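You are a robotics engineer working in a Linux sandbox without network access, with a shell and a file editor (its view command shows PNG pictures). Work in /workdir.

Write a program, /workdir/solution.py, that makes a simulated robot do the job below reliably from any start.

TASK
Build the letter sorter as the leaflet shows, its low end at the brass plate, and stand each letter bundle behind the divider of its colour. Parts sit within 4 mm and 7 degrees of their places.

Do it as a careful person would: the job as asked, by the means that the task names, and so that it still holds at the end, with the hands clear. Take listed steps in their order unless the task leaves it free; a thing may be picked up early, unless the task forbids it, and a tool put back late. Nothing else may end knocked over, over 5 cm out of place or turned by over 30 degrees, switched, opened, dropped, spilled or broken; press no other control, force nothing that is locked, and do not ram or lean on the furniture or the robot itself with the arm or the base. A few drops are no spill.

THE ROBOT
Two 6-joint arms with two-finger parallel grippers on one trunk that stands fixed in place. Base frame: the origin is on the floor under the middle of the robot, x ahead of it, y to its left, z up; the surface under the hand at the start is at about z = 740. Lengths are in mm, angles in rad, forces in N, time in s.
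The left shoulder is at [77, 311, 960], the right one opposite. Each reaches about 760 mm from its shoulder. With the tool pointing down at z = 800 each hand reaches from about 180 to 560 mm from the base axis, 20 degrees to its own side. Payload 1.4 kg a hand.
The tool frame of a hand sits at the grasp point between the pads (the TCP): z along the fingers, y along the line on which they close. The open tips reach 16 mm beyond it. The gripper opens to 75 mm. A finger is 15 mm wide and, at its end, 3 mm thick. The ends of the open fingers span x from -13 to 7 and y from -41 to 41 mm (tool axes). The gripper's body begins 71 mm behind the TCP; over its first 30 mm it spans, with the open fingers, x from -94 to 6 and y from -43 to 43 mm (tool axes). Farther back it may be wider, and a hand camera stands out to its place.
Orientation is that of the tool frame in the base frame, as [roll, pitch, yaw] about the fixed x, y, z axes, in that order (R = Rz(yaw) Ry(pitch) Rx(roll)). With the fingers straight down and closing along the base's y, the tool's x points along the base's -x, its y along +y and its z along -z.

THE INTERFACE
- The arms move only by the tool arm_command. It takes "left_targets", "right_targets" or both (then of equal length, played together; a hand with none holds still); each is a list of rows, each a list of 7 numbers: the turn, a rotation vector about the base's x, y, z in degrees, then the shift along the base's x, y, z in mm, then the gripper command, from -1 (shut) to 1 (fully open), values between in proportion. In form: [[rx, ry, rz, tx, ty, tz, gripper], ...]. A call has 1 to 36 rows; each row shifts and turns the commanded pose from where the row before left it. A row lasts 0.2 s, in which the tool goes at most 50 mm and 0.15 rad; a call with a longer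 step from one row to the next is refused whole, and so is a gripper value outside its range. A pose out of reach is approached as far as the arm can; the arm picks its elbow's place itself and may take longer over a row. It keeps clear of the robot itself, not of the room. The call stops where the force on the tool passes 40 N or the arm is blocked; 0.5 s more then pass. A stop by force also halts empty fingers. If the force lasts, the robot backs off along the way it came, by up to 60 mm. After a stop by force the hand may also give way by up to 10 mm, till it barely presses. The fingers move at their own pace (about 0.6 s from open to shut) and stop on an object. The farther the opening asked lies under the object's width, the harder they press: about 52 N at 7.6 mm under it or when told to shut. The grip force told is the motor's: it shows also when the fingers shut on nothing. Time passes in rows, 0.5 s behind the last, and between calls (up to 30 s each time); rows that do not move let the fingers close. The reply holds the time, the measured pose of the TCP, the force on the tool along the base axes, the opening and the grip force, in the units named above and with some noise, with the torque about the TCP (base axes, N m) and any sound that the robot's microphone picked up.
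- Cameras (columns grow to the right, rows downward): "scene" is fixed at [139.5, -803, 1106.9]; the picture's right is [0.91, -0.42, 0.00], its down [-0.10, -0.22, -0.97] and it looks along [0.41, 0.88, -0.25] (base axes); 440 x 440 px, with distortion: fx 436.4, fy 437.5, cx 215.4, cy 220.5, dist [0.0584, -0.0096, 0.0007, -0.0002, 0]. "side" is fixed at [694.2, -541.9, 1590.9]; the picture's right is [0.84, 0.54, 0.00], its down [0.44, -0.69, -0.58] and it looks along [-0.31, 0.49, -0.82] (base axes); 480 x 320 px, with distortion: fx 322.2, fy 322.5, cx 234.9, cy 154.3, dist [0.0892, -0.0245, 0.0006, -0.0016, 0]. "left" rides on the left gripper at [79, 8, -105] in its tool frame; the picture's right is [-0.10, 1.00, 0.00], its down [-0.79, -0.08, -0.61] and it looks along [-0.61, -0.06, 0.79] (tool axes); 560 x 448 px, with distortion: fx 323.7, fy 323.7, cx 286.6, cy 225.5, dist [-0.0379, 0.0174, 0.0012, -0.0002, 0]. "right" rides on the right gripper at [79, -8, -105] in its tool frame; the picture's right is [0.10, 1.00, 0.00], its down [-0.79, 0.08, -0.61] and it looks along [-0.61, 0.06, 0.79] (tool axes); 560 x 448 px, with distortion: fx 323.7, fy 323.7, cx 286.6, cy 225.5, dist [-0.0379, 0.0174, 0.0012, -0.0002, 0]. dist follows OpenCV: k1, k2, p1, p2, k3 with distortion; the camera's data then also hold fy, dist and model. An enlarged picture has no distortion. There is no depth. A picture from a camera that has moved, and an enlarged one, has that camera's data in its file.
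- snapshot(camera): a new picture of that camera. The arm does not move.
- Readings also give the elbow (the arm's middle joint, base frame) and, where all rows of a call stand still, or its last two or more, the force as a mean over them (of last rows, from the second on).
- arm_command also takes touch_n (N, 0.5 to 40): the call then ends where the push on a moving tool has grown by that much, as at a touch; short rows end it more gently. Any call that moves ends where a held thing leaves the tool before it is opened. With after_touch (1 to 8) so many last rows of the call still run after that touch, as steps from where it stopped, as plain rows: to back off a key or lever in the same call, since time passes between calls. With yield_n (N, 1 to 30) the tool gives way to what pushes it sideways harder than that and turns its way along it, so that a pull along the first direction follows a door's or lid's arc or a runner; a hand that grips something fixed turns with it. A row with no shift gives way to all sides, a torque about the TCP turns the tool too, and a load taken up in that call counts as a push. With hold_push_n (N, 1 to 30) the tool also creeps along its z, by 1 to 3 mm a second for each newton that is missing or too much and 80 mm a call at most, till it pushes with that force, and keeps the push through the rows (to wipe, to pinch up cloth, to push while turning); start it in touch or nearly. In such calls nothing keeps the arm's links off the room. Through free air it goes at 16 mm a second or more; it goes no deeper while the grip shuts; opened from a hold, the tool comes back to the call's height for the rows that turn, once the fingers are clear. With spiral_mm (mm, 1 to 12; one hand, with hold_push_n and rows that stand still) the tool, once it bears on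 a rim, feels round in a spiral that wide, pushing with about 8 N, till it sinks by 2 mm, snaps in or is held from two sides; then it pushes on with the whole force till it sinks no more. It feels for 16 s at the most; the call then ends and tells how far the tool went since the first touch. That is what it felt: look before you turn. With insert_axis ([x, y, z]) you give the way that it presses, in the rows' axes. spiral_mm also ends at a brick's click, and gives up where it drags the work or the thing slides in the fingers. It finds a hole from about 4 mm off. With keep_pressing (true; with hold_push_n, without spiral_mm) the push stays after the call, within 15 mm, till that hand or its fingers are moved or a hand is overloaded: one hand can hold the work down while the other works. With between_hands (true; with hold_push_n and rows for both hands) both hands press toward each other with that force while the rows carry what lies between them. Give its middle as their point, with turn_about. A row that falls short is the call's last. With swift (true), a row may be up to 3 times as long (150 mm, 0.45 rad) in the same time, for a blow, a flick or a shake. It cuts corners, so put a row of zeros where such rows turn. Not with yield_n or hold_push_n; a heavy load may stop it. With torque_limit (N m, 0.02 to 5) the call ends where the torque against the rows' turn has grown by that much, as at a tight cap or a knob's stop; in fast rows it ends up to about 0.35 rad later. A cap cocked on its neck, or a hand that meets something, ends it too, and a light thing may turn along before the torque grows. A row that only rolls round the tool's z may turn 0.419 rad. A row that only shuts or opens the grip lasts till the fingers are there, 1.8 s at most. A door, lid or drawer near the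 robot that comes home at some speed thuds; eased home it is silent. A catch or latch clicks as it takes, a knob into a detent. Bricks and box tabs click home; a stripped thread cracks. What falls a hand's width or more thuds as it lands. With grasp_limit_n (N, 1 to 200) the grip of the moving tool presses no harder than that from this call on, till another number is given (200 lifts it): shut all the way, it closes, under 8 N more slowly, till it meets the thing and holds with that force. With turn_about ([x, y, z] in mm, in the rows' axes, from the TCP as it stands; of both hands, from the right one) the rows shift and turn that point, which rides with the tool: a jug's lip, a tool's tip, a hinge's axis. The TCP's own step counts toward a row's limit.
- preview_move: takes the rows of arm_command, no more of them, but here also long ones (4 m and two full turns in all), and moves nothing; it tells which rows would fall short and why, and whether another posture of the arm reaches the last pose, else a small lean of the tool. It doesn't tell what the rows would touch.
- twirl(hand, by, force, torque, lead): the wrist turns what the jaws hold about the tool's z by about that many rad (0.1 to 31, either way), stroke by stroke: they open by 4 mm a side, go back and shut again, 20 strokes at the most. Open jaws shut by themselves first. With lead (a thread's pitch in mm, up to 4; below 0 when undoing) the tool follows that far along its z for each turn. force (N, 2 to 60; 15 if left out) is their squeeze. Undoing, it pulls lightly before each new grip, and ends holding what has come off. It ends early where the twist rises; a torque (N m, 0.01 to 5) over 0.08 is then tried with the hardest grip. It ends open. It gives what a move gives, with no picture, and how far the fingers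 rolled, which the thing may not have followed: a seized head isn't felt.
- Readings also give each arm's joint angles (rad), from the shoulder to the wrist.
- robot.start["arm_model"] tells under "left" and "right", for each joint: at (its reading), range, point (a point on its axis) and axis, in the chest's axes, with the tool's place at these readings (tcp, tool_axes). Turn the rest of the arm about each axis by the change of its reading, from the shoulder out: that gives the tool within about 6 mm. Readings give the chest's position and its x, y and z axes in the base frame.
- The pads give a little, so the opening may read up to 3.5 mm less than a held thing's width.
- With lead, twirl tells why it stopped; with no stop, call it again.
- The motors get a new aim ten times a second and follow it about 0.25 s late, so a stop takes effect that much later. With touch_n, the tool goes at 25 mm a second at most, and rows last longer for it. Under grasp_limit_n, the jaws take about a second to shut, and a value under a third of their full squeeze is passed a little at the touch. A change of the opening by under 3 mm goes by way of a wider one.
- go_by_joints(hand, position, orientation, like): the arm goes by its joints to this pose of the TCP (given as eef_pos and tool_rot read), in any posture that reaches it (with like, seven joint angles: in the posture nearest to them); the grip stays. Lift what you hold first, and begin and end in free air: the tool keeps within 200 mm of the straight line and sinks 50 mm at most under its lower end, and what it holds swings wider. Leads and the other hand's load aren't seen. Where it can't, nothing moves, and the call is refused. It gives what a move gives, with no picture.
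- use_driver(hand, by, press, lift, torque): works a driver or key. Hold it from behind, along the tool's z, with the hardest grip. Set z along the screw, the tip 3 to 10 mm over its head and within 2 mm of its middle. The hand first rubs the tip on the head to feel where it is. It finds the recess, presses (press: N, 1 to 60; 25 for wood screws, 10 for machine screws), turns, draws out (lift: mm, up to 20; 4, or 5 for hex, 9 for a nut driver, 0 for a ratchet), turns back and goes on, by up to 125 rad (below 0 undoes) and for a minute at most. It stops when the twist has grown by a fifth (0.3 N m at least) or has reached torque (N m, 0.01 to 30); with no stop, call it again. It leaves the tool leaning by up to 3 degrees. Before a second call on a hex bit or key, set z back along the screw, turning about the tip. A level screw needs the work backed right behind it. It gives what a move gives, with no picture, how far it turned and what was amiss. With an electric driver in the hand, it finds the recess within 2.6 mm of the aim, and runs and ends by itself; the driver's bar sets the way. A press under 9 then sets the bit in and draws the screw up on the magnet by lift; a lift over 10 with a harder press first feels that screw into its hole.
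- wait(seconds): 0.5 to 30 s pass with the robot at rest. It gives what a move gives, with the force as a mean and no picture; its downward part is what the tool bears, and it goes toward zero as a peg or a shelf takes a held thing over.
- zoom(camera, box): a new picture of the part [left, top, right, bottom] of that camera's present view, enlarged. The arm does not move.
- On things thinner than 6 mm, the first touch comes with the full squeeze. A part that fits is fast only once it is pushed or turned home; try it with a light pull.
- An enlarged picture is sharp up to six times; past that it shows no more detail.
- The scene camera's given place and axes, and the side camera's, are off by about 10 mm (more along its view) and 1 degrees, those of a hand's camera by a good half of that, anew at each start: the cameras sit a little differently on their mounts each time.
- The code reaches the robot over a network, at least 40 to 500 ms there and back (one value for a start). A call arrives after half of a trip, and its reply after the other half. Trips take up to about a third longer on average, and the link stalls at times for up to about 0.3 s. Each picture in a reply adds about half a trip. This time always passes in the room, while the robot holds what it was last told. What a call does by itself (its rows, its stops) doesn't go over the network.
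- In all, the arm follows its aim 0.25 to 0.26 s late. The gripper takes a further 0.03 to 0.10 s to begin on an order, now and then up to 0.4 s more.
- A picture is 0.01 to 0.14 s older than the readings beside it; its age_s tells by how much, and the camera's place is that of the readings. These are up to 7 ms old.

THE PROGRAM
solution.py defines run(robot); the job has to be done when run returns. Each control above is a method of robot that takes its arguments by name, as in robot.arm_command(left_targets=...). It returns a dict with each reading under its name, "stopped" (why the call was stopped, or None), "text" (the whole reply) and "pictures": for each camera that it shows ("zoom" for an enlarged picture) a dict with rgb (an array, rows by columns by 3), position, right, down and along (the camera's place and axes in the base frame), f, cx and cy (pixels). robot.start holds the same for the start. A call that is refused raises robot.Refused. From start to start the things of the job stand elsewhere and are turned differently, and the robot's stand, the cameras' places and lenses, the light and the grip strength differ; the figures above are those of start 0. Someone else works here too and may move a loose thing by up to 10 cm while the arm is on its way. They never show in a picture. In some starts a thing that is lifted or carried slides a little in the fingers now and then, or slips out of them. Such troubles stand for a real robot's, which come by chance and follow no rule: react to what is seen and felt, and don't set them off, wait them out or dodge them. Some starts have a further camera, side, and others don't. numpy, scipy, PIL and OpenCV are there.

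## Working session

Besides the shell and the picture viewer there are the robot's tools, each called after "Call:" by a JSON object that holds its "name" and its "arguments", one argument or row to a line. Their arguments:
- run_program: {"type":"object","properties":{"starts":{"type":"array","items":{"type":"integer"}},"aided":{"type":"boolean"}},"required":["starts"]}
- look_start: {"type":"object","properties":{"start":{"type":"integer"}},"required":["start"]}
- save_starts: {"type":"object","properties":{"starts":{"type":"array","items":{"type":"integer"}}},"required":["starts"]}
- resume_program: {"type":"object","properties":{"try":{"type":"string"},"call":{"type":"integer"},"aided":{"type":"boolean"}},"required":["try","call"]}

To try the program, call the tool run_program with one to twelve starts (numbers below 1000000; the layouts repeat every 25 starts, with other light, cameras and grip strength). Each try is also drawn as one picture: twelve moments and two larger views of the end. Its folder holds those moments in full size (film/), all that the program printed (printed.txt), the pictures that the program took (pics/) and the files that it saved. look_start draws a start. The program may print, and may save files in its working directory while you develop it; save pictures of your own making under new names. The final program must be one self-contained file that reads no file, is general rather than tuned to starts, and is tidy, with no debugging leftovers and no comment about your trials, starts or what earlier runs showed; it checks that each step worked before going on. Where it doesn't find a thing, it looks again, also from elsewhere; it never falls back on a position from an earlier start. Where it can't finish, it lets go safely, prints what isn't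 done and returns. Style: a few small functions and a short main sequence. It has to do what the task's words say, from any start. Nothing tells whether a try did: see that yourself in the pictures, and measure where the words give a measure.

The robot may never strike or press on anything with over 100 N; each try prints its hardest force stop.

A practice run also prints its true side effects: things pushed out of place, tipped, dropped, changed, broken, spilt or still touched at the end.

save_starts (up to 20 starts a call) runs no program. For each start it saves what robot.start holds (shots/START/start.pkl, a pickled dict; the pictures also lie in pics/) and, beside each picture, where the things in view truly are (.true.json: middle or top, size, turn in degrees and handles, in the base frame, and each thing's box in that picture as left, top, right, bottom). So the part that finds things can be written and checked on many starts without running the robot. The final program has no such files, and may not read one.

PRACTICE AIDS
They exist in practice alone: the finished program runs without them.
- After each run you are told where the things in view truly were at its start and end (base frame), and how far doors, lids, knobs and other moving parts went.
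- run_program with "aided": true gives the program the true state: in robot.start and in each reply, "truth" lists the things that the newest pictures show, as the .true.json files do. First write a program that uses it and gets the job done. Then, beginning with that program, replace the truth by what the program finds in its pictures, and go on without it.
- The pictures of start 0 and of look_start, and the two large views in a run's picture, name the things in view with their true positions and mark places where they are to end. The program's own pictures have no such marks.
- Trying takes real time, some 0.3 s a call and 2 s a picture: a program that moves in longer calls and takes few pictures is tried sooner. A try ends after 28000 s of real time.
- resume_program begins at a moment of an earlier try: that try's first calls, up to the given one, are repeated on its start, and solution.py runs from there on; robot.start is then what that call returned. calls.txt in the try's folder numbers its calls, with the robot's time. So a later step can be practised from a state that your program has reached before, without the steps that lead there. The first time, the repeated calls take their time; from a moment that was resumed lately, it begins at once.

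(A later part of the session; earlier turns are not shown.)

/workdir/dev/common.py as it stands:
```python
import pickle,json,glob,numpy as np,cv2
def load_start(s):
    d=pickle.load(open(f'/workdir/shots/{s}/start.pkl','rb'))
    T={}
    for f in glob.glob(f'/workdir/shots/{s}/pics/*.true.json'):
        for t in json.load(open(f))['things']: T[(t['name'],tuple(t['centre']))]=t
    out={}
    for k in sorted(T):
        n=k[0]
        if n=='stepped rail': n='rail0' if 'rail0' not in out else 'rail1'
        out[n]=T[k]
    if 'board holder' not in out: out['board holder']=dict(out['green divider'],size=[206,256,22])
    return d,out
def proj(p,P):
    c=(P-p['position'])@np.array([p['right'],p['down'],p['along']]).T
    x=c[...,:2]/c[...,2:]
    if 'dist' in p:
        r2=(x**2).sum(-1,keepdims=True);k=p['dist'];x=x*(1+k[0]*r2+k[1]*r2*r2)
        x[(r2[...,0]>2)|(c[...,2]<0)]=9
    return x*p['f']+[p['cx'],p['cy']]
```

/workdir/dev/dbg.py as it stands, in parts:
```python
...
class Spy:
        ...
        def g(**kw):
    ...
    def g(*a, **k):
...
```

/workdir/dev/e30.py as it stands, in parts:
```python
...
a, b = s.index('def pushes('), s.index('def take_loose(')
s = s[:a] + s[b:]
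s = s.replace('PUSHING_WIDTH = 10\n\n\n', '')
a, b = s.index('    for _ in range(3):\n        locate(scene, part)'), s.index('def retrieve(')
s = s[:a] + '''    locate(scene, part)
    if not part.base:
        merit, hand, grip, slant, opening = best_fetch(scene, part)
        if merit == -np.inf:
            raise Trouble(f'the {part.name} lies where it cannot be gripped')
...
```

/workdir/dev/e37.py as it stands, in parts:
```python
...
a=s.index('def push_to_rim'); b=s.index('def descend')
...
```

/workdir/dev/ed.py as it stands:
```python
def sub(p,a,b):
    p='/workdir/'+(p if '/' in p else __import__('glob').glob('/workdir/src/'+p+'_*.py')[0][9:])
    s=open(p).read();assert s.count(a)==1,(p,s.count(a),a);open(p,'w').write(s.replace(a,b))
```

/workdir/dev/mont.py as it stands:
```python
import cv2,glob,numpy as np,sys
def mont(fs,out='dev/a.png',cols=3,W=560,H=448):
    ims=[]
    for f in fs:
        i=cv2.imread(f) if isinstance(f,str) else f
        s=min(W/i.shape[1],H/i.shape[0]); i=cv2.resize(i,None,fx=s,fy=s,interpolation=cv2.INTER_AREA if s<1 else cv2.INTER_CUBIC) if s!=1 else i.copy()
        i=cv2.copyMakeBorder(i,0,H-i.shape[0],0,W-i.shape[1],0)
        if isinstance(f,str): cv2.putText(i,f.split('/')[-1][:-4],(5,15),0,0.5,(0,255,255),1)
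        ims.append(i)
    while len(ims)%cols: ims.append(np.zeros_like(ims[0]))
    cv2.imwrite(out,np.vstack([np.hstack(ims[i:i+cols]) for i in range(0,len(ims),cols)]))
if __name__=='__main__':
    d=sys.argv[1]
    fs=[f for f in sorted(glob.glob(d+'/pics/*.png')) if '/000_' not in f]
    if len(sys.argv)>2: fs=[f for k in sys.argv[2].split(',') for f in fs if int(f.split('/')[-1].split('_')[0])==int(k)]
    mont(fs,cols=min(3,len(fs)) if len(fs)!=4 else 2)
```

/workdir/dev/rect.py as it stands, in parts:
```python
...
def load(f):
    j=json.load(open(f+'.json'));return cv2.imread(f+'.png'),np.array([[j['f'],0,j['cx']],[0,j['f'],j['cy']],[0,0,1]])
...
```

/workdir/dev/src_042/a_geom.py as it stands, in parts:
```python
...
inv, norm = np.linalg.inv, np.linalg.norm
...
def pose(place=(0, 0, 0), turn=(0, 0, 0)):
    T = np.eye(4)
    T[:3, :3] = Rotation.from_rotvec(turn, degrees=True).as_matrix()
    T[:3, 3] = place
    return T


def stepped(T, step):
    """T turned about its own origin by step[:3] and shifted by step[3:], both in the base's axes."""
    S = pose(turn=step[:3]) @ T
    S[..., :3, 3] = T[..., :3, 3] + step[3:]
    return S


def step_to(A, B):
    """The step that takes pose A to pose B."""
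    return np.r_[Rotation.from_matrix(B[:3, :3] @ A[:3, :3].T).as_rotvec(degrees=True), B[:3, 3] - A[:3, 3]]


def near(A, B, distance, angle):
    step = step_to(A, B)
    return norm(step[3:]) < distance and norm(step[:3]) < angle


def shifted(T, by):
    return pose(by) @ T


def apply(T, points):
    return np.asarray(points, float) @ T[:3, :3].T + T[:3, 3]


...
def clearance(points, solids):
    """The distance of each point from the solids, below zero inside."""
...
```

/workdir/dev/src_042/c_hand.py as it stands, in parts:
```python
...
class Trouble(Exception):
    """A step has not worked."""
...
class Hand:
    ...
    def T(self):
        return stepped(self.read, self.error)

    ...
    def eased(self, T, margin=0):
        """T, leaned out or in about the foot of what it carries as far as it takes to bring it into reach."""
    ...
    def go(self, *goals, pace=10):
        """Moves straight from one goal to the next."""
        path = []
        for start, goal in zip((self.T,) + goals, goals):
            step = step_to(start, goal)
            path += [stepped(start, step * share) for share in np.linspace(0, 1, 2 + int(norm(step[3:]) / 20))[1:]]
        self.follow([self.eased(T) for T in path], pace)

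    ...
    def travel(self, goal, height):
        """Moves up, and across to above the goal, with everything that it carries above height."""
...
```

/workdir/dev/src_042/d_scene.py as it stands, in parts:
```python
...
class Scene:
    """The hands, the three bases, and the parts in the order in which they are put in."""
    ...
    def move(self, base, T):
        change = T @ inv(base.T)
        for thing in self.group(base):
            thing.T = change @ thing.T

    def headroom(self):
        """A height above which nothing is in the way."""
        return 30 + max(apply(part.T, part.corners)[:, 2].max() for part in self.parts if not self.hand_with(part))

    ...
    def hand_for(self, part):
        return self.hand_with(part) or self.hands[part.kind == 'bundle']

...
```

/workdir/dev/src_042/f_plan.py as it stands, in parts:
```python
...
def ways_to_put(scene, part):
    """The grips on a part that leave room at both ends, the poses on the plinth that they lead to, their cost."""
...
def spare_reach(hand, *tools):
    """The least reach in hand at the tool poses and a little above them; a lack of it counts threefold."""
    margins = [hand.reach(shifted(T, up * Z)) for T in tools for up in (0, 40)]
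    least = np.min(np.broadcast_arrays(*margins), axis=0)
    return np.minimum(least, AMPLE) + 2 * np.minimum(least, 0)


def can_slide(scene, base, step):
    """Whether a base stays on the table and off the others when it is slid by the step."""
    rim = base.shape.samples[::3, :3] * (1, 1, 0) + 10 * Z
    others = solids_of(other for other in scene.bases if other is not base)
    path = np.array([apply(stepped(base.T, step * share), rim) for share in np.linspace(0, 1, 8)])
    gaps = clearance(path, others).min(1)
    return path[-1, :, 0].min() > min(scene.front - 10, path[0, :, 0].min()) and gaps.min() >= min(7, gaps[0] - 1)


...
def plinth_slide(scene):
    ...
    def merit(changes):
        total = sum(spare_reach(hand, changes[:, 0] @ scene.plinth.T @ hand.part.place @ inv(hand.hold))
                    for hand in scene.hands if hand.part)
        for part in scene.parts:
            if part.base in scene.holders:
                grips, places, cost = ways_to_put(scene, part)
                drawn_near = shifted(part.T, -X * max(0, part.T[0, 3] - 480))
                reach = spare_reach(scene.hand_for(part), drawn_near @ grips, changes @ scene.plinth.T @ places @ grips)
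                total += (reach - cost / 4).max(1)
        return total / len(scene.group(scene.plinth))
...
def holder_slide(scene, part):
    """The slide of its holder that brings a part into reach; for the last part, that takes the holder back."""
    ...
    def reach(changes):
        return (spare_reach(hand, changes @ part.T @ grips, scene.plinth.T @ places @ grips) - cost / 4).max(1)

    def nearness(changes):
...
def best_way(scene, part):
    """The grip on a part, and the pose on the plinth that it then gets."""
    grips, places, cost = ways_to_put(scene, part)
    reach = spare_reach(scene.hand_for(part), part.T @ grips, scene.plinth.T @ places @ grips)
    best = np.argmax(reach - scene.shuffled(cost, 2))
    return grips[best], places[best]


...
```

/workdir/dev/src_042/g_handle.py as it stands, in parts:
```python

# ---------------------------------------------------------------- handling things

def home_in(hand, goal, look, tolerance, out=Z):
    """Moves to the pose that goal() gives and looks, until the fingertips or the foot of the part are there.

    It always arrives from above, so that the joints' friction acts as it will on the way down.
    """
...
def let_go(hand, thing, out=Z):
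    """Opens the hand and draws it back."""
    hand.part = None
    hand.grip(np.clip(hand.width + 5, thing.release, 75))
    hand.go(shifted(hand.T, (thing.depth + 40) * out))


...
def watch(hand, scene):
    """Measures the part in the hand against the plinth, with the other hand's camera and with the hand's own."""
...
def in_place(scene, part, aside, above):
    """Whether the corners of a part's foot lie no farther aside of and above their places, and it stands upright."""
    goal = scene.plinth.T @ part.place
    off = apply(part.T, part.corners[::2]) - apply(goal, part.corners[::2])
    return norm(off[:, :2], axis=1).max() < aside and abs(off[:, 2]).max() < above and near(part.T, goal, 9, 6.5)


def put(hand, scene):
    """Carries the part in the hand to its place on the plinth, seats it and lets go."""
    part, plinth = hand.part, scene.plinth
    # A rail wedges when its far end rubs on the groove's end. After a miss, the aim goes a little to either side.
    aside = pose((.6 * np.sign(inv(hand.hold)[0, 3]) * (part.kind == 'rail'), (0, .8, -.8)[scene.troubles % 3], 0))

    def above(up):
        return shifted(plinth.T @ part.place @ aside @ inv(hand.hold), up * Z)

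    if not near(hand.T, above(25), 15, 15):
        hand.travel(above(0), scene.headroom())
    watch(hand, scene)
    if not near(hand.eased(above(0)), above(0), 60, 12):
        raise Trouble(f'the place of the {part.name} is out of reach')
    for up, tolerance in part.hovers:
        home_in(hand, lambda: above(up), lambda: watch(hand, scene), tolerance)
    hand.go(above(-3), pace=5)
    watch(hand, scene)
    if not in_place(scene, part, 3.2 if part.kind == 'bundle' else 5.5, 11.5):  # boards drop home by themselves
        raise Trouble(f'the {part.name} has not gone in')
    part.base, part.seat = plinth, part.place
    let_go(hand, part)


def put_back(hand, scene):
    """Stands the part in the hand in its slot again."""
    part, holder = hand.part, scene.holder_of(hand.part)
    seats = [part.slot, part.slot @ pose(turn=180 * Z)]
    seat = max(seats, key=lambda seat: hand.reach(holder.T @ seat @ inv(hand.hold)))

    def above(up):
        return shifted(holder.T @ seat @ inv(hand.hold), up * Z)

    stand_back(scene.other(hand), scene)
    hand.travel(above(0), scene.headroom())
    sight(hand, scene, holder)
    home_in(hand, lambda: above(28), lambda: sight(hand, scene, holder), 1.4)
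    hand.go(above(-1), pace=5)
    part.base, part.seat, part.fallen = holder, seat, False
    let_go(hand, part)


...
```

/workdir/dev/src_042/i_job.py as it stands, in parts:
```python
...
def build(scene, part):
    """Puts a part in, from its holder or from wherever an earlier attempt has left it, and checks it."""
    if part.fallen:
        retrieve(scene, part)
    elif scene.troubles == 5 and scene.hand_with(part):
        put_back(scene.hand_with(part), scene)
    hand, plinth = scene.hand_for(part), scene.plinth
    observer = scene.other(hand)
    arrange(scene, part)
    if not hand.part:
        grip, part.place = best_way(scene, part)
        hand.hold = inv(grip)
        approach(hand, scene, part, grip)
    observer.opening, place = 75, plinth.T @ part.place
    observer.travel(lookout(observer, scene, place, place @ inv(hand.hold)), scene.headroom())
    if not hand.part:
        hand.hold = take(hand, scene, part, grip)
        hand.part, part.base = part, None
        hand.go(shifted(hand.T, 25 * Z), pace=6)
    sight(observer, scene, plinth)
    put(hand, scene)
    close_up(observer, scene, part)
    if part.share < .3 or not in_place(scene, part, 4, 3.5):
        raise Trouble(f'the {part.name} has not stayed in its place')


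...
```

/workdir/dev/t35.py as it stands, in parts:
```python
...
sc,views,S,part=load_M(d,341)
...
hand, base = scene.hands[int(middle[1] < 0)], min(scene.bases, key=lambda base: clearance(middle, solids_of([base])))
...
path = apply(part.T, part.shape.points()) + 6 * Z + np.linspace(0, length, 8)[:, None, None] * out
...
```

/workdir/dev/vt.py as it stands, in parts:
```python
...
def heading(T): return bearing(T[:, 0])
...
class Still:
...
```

```bash
cd /workdir; cut -c1-200 runs/042_start148/log.txt | sed -n '/build first/,$p' | grep -v -e ' grip ' | awk '/take left first rail/{f=1} f||(!/ follow /&&!/ sight /)' | head -90
```

```text
 17   34  build first rail
 17   34   plinth_slide [0 0 10 -150 45 0]
 17   34   slide plinth [0 0 10 -150 45 0]
 19   44    take right plinth x -77 lean 0
 26   53    take width 41.7 off [-0.1 0.4 0 -1.1 1.8 -0]
 35   67    let_go
 38   70   slide dragged [0 0 8.9 -150 44.2 -0]
 38   70   plinth_slide [0 0 0 0 -30 0]
 38   70   slide plinth [0 0 0 0 -30 0]
 40   79    take right plinth x -77 lean 0
 47   88    take width 41.5 off [0 0 0.1 -1.5 0.8 0.1]
 51   92    let_go
 54   96   slide dragged [0 0 8.7 -147.3 12.6 -0]
 54   96   plinth_slide None
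 54   96   slide board holder [0 0 0 -50 0 0]
 55  104    take left yellow divider x 0 lean 0
 60  111    take width 3.2 off [0.4 0.3 -0.1 0.1 1.2 0]
 75  132    let_go
 78  136   slide dragged [0 0 0.3 -63.9 4.2 0]
 78  136   plinth_slide None
 80  154   take left first rail x 20 lean 10
 81  154    sight l board 0.87 (7 7 8 8 0 9 9 0) e [0.5 -1.4 0.9 0.2 -3.5 -1.3]
 82  156    follow l 2 -> [574.2 192.9 879.8] lag [-0.2 0.4 -0.1 -0.1 1.1 -1.9] F [-2 1 -1]
 83  156    sight l board 0.84 (7 6 7 8 0 9 9 0) e [0 -1.4 0.9 0.1 -4.2 0.8]
 84  160    follow l 5 -> [574.5 193.8 821.7] lag [0.2 0.4 -0.2 0.3 0.4 -2.2] F [3 0 -1]
 85  160    sight l board 0.88 (7 7 8 3 0 9 9 0) e [0.1 -1.3 0.9 0.1 -4.2 0.2]
 86  162    follow l 2 -> [576.4 193.1 802.8] lag [0.4 0.4 -0.2 -0.9 0.4 -3.3] F [-2 0 0]
 87  163   take width 5.3 off [2 -0.3 -0.4 0.3 1.1 -1.9]
 88  165   follow l 2 -> [573.3 194 824.3] lag [0 0.1 -0.3 1.3 -0.3 0.3] F [0 -1 -1]
 89  165   sight r plinth 0.92 (9) e [0.1 -1.6 -0.6 0.5 4.5 2.5]
 89  165   put first rail
 90  171    follow l 21 -> [411.6 -88.1 942.7] lag [0.1 -0.1 -0.3 2.6 -0.9 -0.2] F [-1 1 -1]
 91  171    sight r plinth 0.92 (9) e [0.1 -1.6 -0.6 0.5 4.5 2.3]
 92  171    watch 0.89 0.93 off [10.7 9.2 -0.6 5.4 -6 141.4] hold [-0.2 -0.2 -0.4 1.6 0 -2.3]
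 93  175    follow l 7 -> [421.1 -92.5 858.5] lag [0.1 0.3 0.2 -2.5 0.3 -2.7] F [0 0 -1]
 94  175    sight r plinth 0.88 (9) e [0 -1.6 -0.6 0.5 4.5 2.4]
 95  175    watch 0.88 0.91 off [6.1 6.1 -0.2 -3.2 -0.1 51.6] hold [0 -0.1 -0.4 1.8 0 -7]
 96  176    follow l 2 -> [417.9 -91.5 858.9] lag [0 0.3 0.6 -1.9 -0.1 -0.4] F [1 -2 -1]
 97  176    sight r plinth 0.90 (9) e [0.1 -1.6 -0.6 0.5 4.5 2.4]
 98  176    watch 0.90 0.92 off [5.6 5.5 -0.2 0.5 -1.5 52] hold [0 -0.1 -0.4 1.8 0 -7]
 99  179    follow l 3 -> [419.7 -92.3 837.7] lag [0.2 0.2 0.3 -3 0.3 -2.6] F [0 0 0]
100  179    sight r plinth 0.88 (9) e [0 -1.6 -0.6 0.5 4.5 2.4]
101  179    watch 0.89 0.91 off [5.9 5.6 0.2 -0.3 0.9 32.1] hold [0 -0.1 -0.4 1.9 -0.1 -7]
102  180    follow l 2 -> [417.2 -91.8 834.3] lag [0.3 0 0.2 -1.4 0.3 -0.9] F [1 -1 0]
103  180    sight r plinth 0.86 (8) e [0 -1.5 -0.6 0.5 4.5 2.6]
104  180    watch 0.89 0.91 off [5.6 5.3 0.2 2.3 -0.2 27.2] hold [-0.1 -0.2 -0.4 2.3 -0.3 -7]
105  182    follow l 2 -> [419.3 -93.2 833.6] lag [-0.1 -0.3 0 -0.7 0.4 -0.6] F [2 -1 -0]
106  182    sight r plinth 0.87 (9) e [0.1 -1.6 -0.6 0.5 4.5 2.4]
107  182    watch 0.90 0.90 off [3.8 3.9 0.2 2.4 -0.9 25.9] hold [0 0 -0.4 2 -0.2 -6.6]
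108  184    follow l 2 -> [422.1 -94.2 835.6] lag [0.4 0.2 0.1 -2.2 0.9 -2.3] F [0 0 1]
109  184    sight r plinth 0.88 (9) e [0 -1.5 -0.6 0.5 4.5 2.5]
110  184    watch 0.91 0.92 off [5.1 4.8 -0.3 -0.6 2.9 29.9] hold [0 -0.1 -0.4 1.9 -0.1 -7]
111  186    follow l 2 -> [417.9 -91.6 834.7] lag [0.3 0 0.3 -1.8 0.3 -1.3] F [3 -3 -1]
112  186    sight r plinth 0.88 (9) e [0 -1.5 -0.6 0.5 4.4 2.6]
113  186    watch 0.88 0.90 off [5.3 5.3 -0.3 1.9 -0.9 27.1] hold [0.1 0.2 -0.4 1.6 0.1 -6.3]
114  189    follow l 2 -> [421.1 -95.4 814.6] lag [0.3 0.2 0.2 -1.4 0.6 -4.8] F [2 -1 2]
115  189    sight r plinth 0.90 (9) e [0 -1.6 -0.6 0.5 4.5 2.6]
116  189    watch 0.88 0.89 off [3.6 3.8 0.1 0.2 0.2 7.5] hold [-0.1 -0.1 -0.4 2.1 -0.2 -6.7]
116  189    !! put the first rail has not gone in
116  189   !! build the first rail has not gone in
116  189  recover
116  189  build first rail
116  189   plinth_slide [0 0 0 0 15 0]
116  189   slide plinth [0 0 0 0 15 0]
117  200    SOUND heard: thud, thud
117  200    follow l 29 -> [347.5 329.3 1066.6] lag [0.1 0 -0.2 -2.6 0.9 -0.3] F [2 0 1]
118  206    follow r 22 -> [375.6 28.4 894.7] lag [-0.6 -0.1 -0.1 3.2 0.6 -2.2] F [-2 0 -0]
118  206    take right plinth x 77 lean 0
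119  206     lost 0.01
119  206     !! sight the plinth is not where it was
119  206     !! take the plinth is not where it was
119  206    !! slide the plinth is not where it was
119  206   !! build the plinth is not where it was
119  206  recover
120  210   follow r 18 -> [352.4 -333.5 1054.3] lag [0.3 0 0.5 -0.5 0.6 3.3] F [0 0 -0]
121  212   follow l 4 -> [348.3 328.8 1068.1] lag [0.2 -0.1 0.2 -0.1 1.1 0.1] F [0 0 -1]
122  215   follow r 9 -> [273.2 -172.2 1042.4] lag [-0.4 0.1 -0.5 1.7 -2.7 -1.8] F [0 0 1]
123  215   search plinth False [443.2 -47.8] 90 shares 0.03 0.01 0.04 0.05 0.05 0.01
124  220   follow r 12 -> [318.6 -240.5 1070.7] lag [0.6 0 0.5 -2 1.6 1.1] F [1 -1 0]
125  220   search plinth False [443.2 -47.8] 90 shares 0.12 0.08 0.11 0.09 0.06 0.09
126  225   follow r 8 -> [352.1 -334.1 1057.6] lag [-0.1 0.3 -0.4 0.7 0.4 -0.2] F [-1 0 -1]
127  225   search plinth False [443.2 -47.8] 90 shares 0.01 0.00 0.00 0.00 0.00 0.00
127  225   !! recover the plinth cannot be found
127  225  recover
127  225  build first rail
127  225   plinth_slide None
128  234   follow r 17 -> [286.7 -346.1 998.2] lag [-0.1 -0.2 0.5 -0.2 -0.6 -0.9] F [0 0 -1]
129  234   lost 0.13
129  234   !! sight the plinth is not where it was
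129  234   !! build the plinth is not where it was
```

View /workdir/runs/042_start148/film.png

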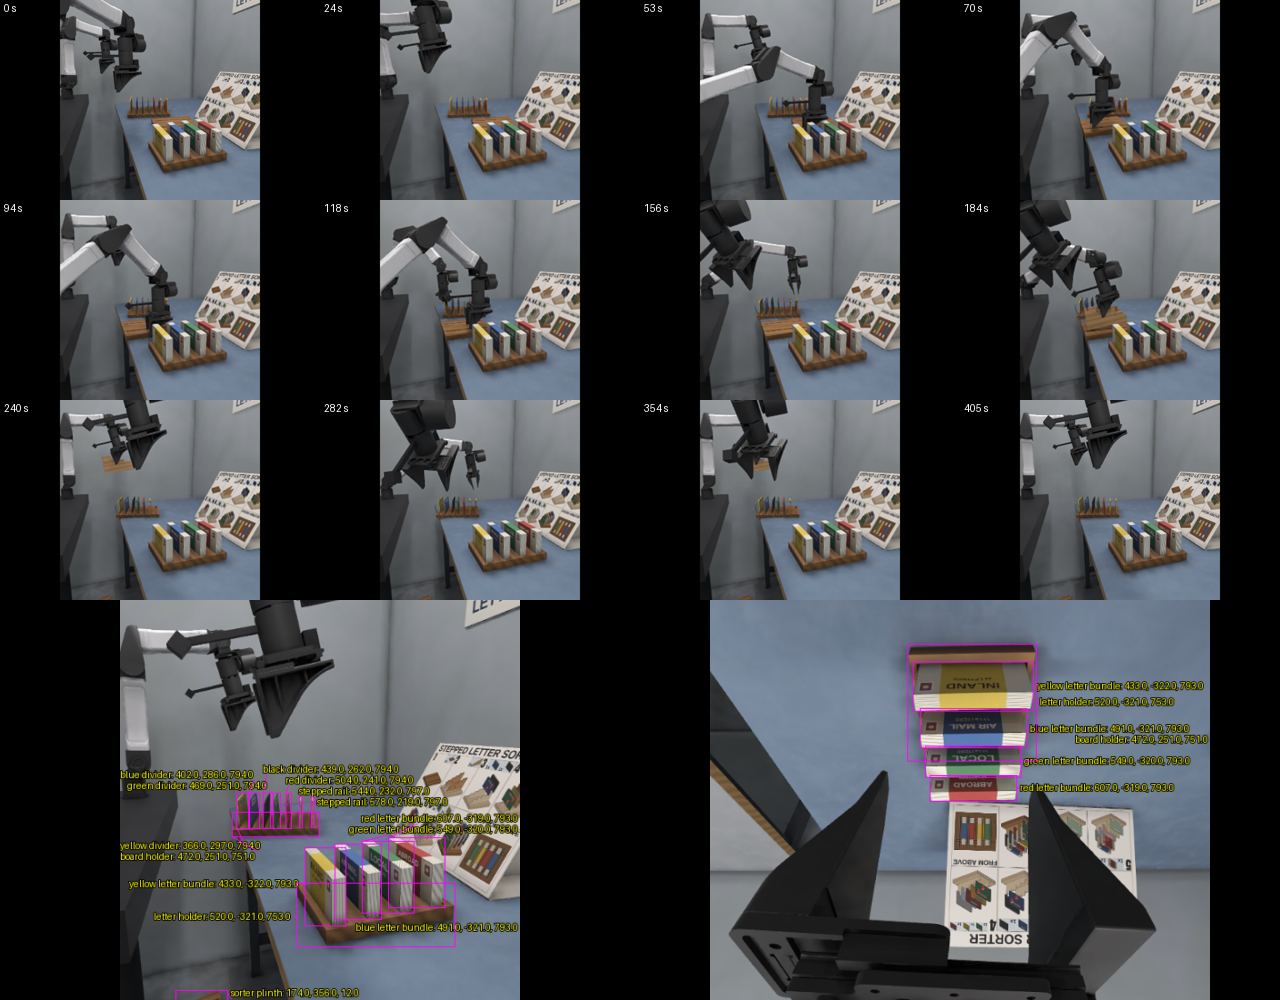

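```bash
cd /workdir/dev; cat >> vt.py <<'E'
def load_S(d,n):
    f=[f for f in sorted(glob.glob(d+'/st_*.pkl'),key=lambda f:int(f.split('/')[-1].split('_')[1])) if int(f.split('/')[-1].split('_')[1])<=n][-1]
    S=pickle.load(open(f,'rb'));sc=Scene(Still(int(d.split('start')[-1])));by={t.name:t for t in sc.things}
    for t in sc.things: t.T,t.base,t.seat,t.place,t.dragged=S['T'][t.name],by.get(S['base'][t.name]),S['seat'][t.name],S['place'][t.name],np.r_[0,0,0,S['dragged'][t.name]][-6:]
    for h in sc.hands:
        H=S['hands'][h.name];h.read,h.mount,h.hold,h.part=H['read'],H['mount'],H['hold'],by.get(H['part']);h.error=step_to(h.read,H['T'])
    sc.front=S['front'];return sc
E
cat > t37.py <<'E'
from vt import *
for d,n in (('042_start148',78),('030_start127',108),('042_start137',None)):
    d='/workdir/runs/'+d
    if n is None: n=[int(l.split()[0]) for l in open(d+'/log.txt') if 'take left first rail' in l][0]
    sc=load_S(d,n);part=sc.parts[0];h=sc.hands[0]
    print(d,'plinth',sc.plinth.T[:2,3],heading(sc.plinth.T),'holder',sc.holders[0].T[:2,3],heading(sc.holders[0].T),'front',sc.front)
    G,P,c=ways_to_put(sc,part);a=spare_reach(h,part.T@G);b=spare_reach(h,sc.plinth.T@P@G)
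    for name,m in (('min',np.minimum(a,b)-c),('sum',a/2+b-c),('place',b-c)):
        for i in np.argsort(-m)[:2]: print('  ',name,'x',G[i][0,3],'lean',round(np.degrees(np.arcsin(-G[i][2,0]))),'pick %.0f place %.0f'%(a[i],b[i]))
E
python3 t37.py; cd ..; for s in 137 139; do cut -c1-120 runs/042_start$s/log.txt | grep -v -e ' sight' -e ' grip' | grep -B9 '!! put' | grep -v 'follow' ; done
```

```text
/workdir/runs/042_start148 plinth [440.87 -47.7 ] 89.8437649854586 holder [468.48 231.83] -103.50778174934499 front 339.756681231522
   min x 20.0 lean 10 pick -71 place -73
   min x 60.0 lean 0 pick -88 place -89
   sum x 60.0 lean 10 pick -95 place -7
   sum x 20.0 lean 10 pick -71 place -73
   place x 60.0 lean 10 pick -95 place -7
   place x 20.0 lean 10 pick -71 place -73
/workdir/runs/030_start127 plinth [448.79 -32.1 ] -93.34768880938245 holder [487.78 217.82] -109.31458449683005 front 340.6104732931507
   min x 60.0 lean 10 pick -111 place -95
   min x 60.0 lean 40 pick -126 place 20
   sum x -60.0 lean 10 pick -130 place 20
   sum x 60.0 lean 40 pick -126 place 20
   place x -60.0 lean 10 pick -130 place 20
   place x -60.0 lean 20 pick -156 place 20
/workdir/runs/042_start137 plinth [426.14 -71.7 ] -179.64252936042317 holder [466.1 241.6] -98.10025015229255 front 340.51966578206384
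   min x 60.0 lean 40 pick 6 place 8
   min x 20.0 lean 40 pick 3 place 20
   sum x 20.0 lean 40 pick 3 place 20
   sum x -60.0 lean 20 pick -5 place 20
   place x -60.0 lean 20 pick -5 place 20
   place x -20.0 lean 40 pick -10 place 20
105  200    watch 0.93 0.88 off [-0.2 0.1 0.3 -1.5 -0.2 18] hold [0.3 0.4 -0.5 0.3 1.1 -0.1]
108  202    watch 0.92 0.89 off [0.2 -0.2 0.3 1.8 2.5 22.5] hold [0.4 0.4 -0.4 0.1 1.3 -0]
111  204    watch 0.94 0.92 off [-0.2 0.1 -0.1 -0.9 -1.1 18] hold [0.4 0.4 -0.5 0.3 1.3 -0.1]
114  207    watch 0.95 0.91 off [-0.3 0.1 -0.1 -0.2 -0.7 19.7] hold [0.4 0.4 -0.5 0.2 1.2 -0.1]
117  210    watch 0.92 0.93 off [-0.2 -0.9 0.1 1.2 0.5 10.1] hold [0.2 0.4 -0.5 0.5 1.1 -0.2]
117  210    !! put the first rail has not gone in
125  200   put black divider
128  204    watch 0.73 0.86 off [1.1 1.9 -1.3 -11.6 -1.7 53.2] hold [0.5 0.1 -0.2 -0.6 0.4 1.2]
131  207    watch 0.90 0.93 off [-0.6 0.2 0.1 -2.2 -0.8 62.9] hold [0.3 -0.2 -0.3 0.1 -0.1 1.5]
134  209    watch 0.75 0.87 off [0 0.1 -0.1 1.2 -0.4 45] hold [0.2 -0.1 -0.4 0.8 -0.3 1.6]
137  213    watch 0.75 0.90 off [-0.2 -2.9 -0.1 7.2 -2.3 17] hold [-0.2 -0.3 -0.6 1.5 -1.1 1.8]
137  213    !! put the black divider has not gone in
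```

```bash
cd /workdir/dev; cat > e38.py <<'E'
from ed import sub
p='/workdir/src/g_handle.py'; s=open(p).read()
a=s.index('def put(hand'); b=s.index('def put_back')
s=s[:a]+'''def wedged(hand, scene):
    """Looks whether the plinth hangs on a part that has just been lifted, and if so sets both down again."""
    def still_in():
        watch(hand, scene)
        return near(hand.part.T, scene.plinth.T @ hand.part.place, 13, 10)

    with suppress(Trouble):  # a plinth off the table may not be recognised
        if not still_in():
            return False
    hand.go(shifted(hand.T, -LIFT * Z), pace=4)
    return still_in()


def insert(hand, scene, goal):
    """Lines the part in the hand up above the goal, a pose on the plinth, and lowers it. If it misses, it is lifted again."""
    part = hand.part

    def above(up):
        return shifted(scene.plinth.T @ goal @ inv(hand.hold), up * Z)

    if not near(hand.eased(above(0)), above(0), 60, 12):
        raise Trouble(f'the place of the {part.name} is out of reach')
    for up, tolerance in part.hovers:
        home_in(hand, lambda: above(up), lambda: watch(hand, scene), tolerance)
    hand.go(above(-3), pace=5)
    with suppress(Trouble):
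        watch(hand, scene)
        if in_place(scene, part, 3.2 if part.kind == 'bundle' else 5.5, 11.5):  # boards drop home by themselves
            return
    hand.go(shifted(hand.T, LIFT * Z), pace=5)
    if not wedged(hand, scene):
        raise Trouble(f'the {part.name} has not gone in')


def put(hand, scene):
    """Carries the part in the hand to its place on the plinth, seats it and lets go."""
    part, tool = hand.part, scene.plinth.T @ hand.part.place @ inv(hand.hold)
    # A rail catches when its far end rubs on the groove's end. After a miss, the aim goes a little to either side.
    aside = pose((.6 * np.sign(inv(hand.hold)[0, 3]) * (part.kind == 'rail'), (0, .8, -.8)[scene.troubles % 3], 0))
    if not near(hand.T, shifted(tool, LIFT * Z), 15, 15):
        hand.travel(tool, scene.headroom())
    if not wedged(hand, scene):
        insert(hand, scene, part.place @ aside)
    part.base, part.seat = scene.plinth, part.place
    let_go(hand, part)


'''+s[b:]
s=s.replace('''handling things

def home_in''','''handling things

LIFT = 25  # takes a part clear of its slot or groove


def home_in''')
open(p,'w').write(s)
sub('i','hand.go(shifted(hand.T, 25 * Z), pace=6)','hand.go(shifted(hand.T, LIFT * Z), pace=6)')
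sub('f','''    gaps = clearance(path, others).min(1)
    return path[-1, :, 0].min() > min(scene.front - 10, path[0, :, 0].min()) and gaps.min() >= min(7, gaps[0] - 1)
''','''    gaps, limit = clearance(path, others).min(1), scene.front - OVERHANG[base.kind]
    return path[-1, :, 0].min() > min(limit, path[0, :, 0].min()) and gaps.min() >= min(7, gaps[0] - 1)
''')
sub('f','''no use
''','''no use
OVERHANG = {'plinth': 10, 'holder': 45}  # how far a corner may be slid past the table's edge; a holder is taken back later
''')
sub('f','''        return (spare_reach(hand, changes @ part.T @ grips, scene.plinth.T @ places @ grips) - cost / 4).max(1)
''','''        past_edge = np.array([scene.front - apply(change @ holder.T, holder.corners)[:, 0].min() for change in changes[:, 0]])
        merits = spare_reach(hand, changes @ part.T @ grips) + spare_reach(hand, scene.plinth.T @ places @ grips) - cost / 4
        return merits.max(1) - 1.5 * np.maximum(0, past_edge - 10)
''')
sub('f','''    grips, places, cost = ways_to_put(scene, part)
    reach = spare_reach(scene.hand_for(part), part.T @ grips, scene.plinth.T @ places @ grips)
''','''    hand, (grips, places, cost) = scene.hand_for(part), ways_to_put(scene, part)
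    reach = .6 * spare_reach(hand, part.T @ grips) + spare_reach(hand, scene.plinth.T @ places @ grips)
''')
E
python3 e38.py; cat > t38.py <<'E'
from vt import *
import glob
def desc(sc,part):
    h=sc.hand_for(part);g,p=best_way(sc,part)
    return 'x%d l%d pick %.0f place %.0f'%(g[0,3],round(np.degrees(np.arcsin(-g[2,0]))),spare_reach(h,part.T@g),spare_reach(h,sc.plinth.T@p@g))
for d in sorted(glob.glob('/workdir/runs/042_*'))+['/workdir/runs/030_start127','/workdir/runs/030_start136']:
    n=[int(l.split()[0]) for l in open(d+'/log.txt') if 'take left first rail' in l][0]
    sc=load_S(d,n);part=sc.parts[0];o=desc(sc,part)
    st=holder_slide(sc,part)
    if st is not None: sc.move(part.base,stepped(part.base.T,st));o+=' -> %s '%st[3:5]+desc(sc,part)
    print(d[-3:],o)
E
python3 t38.py
```

```text
137 x20 l40 pick 3 place 20
138 x20 l10 pick 17 place 20
139 x60 l10 pick 20 place 20
140 x-60 l10 pick 17 place 20
141 x-20 l40 pick 20 place 20
142 x-20 l40 pick 20 place 20
143 x-60 l10 pick 20 place 20
144 x-60 l10 pick 20 place 20
145 x-60 l10 pick 20 place 20
146 x20 l0 pick 20 place 20 -> [10  0] x20 l0 pick 20 place 20
147 x-20 l0 pick 20 place 20
148 x60 l10 pick -95 place -7 -> [-10  45] x60 l10 pick 4 place -7
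127 x-60 l10 pick -130 place 20 -> [-10  45] x-60 l10 pick -89 place 20
136 x-60 l10 pick 17 place 20
```

```bash
cd /workdir; ls; ls src dev | head -150; wc -l src/*; cat dev/build.sh
```

```text
__pycache__
dev
pics
runs
shots
solution.py
src
start0
dev:
a.png
b.png
build.sh
cols.npy
common.py
dbg.py
drops.py
drops2.py
dummy.py
e1.py
e2.py
e3.py
e30.py
e31.py
e32.py
e33.py
e34.py
e35.py
e36.py
e37.py
e38.py
e4.py
e5.py
ed.py
fake.py
fin.py
kin_test.py
lib0.py
m_scene0.png
m_scene1.png
m_side0.png
m_side1.png
mkres.py
mont.py
moved.py
ov.py
p1.txt
p2.txt
p_0.txt
p_12.txt
p_18.txt
p_6.txt
quick.py
r1.py
r2.py
r3.py
r4.py
r5.py
r6.py
r7.py
r8.py
rect.py
res.py
s_drop.py
s_pinch.py
s_pinch.txt
s_topple.txt
s_x.py
s_y.py
solution_025.py
src_013
src_020
src_025
src_029
src_042
src_mid
store.pkl
study.py
t1.py
t10.py
t11.py
t12.py
t13.py
t14.py
t15.py
t16.py
t17.py
t18.py
t19.py
t2.py
t20.py
t21.py
t22.py
t3.py
t30.py
t31.py
t32.py
t33.py
t34.py
t35.py
t36.py
t37.py
t38.py
t4.py
t5.py
t6.py
t7.py
t8.py
t9.py
truth.txt
vt.py
werr.py

src:
a_geom.py
b_vision.py
c_hand.py
d_scene.py
e_see.py
f_plan.py
g_handle.py
h_fetch.py
i_job.py
  247 src/a_geom.py
  198 src/b_vision.py
  168 src/c_hand.py
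  101 src/d_scene.py
  220 src/e_see.py
  150 src/f_plan.py
  218 src/g_handle.py
  325 src/h_fetch.py
  114 src/i_job.py
 1741 total
#!/bin/bash
# usage: build.sh extra files...
cd /workdir
cat src/[a-z]_*.py > solution.py
for f in "$@"; do echo >> solution.py; echo >> solution.py; cat dev/$f.py >> solution.py; done
python3 -m py_compile solution.py && wc -l solution.py
```

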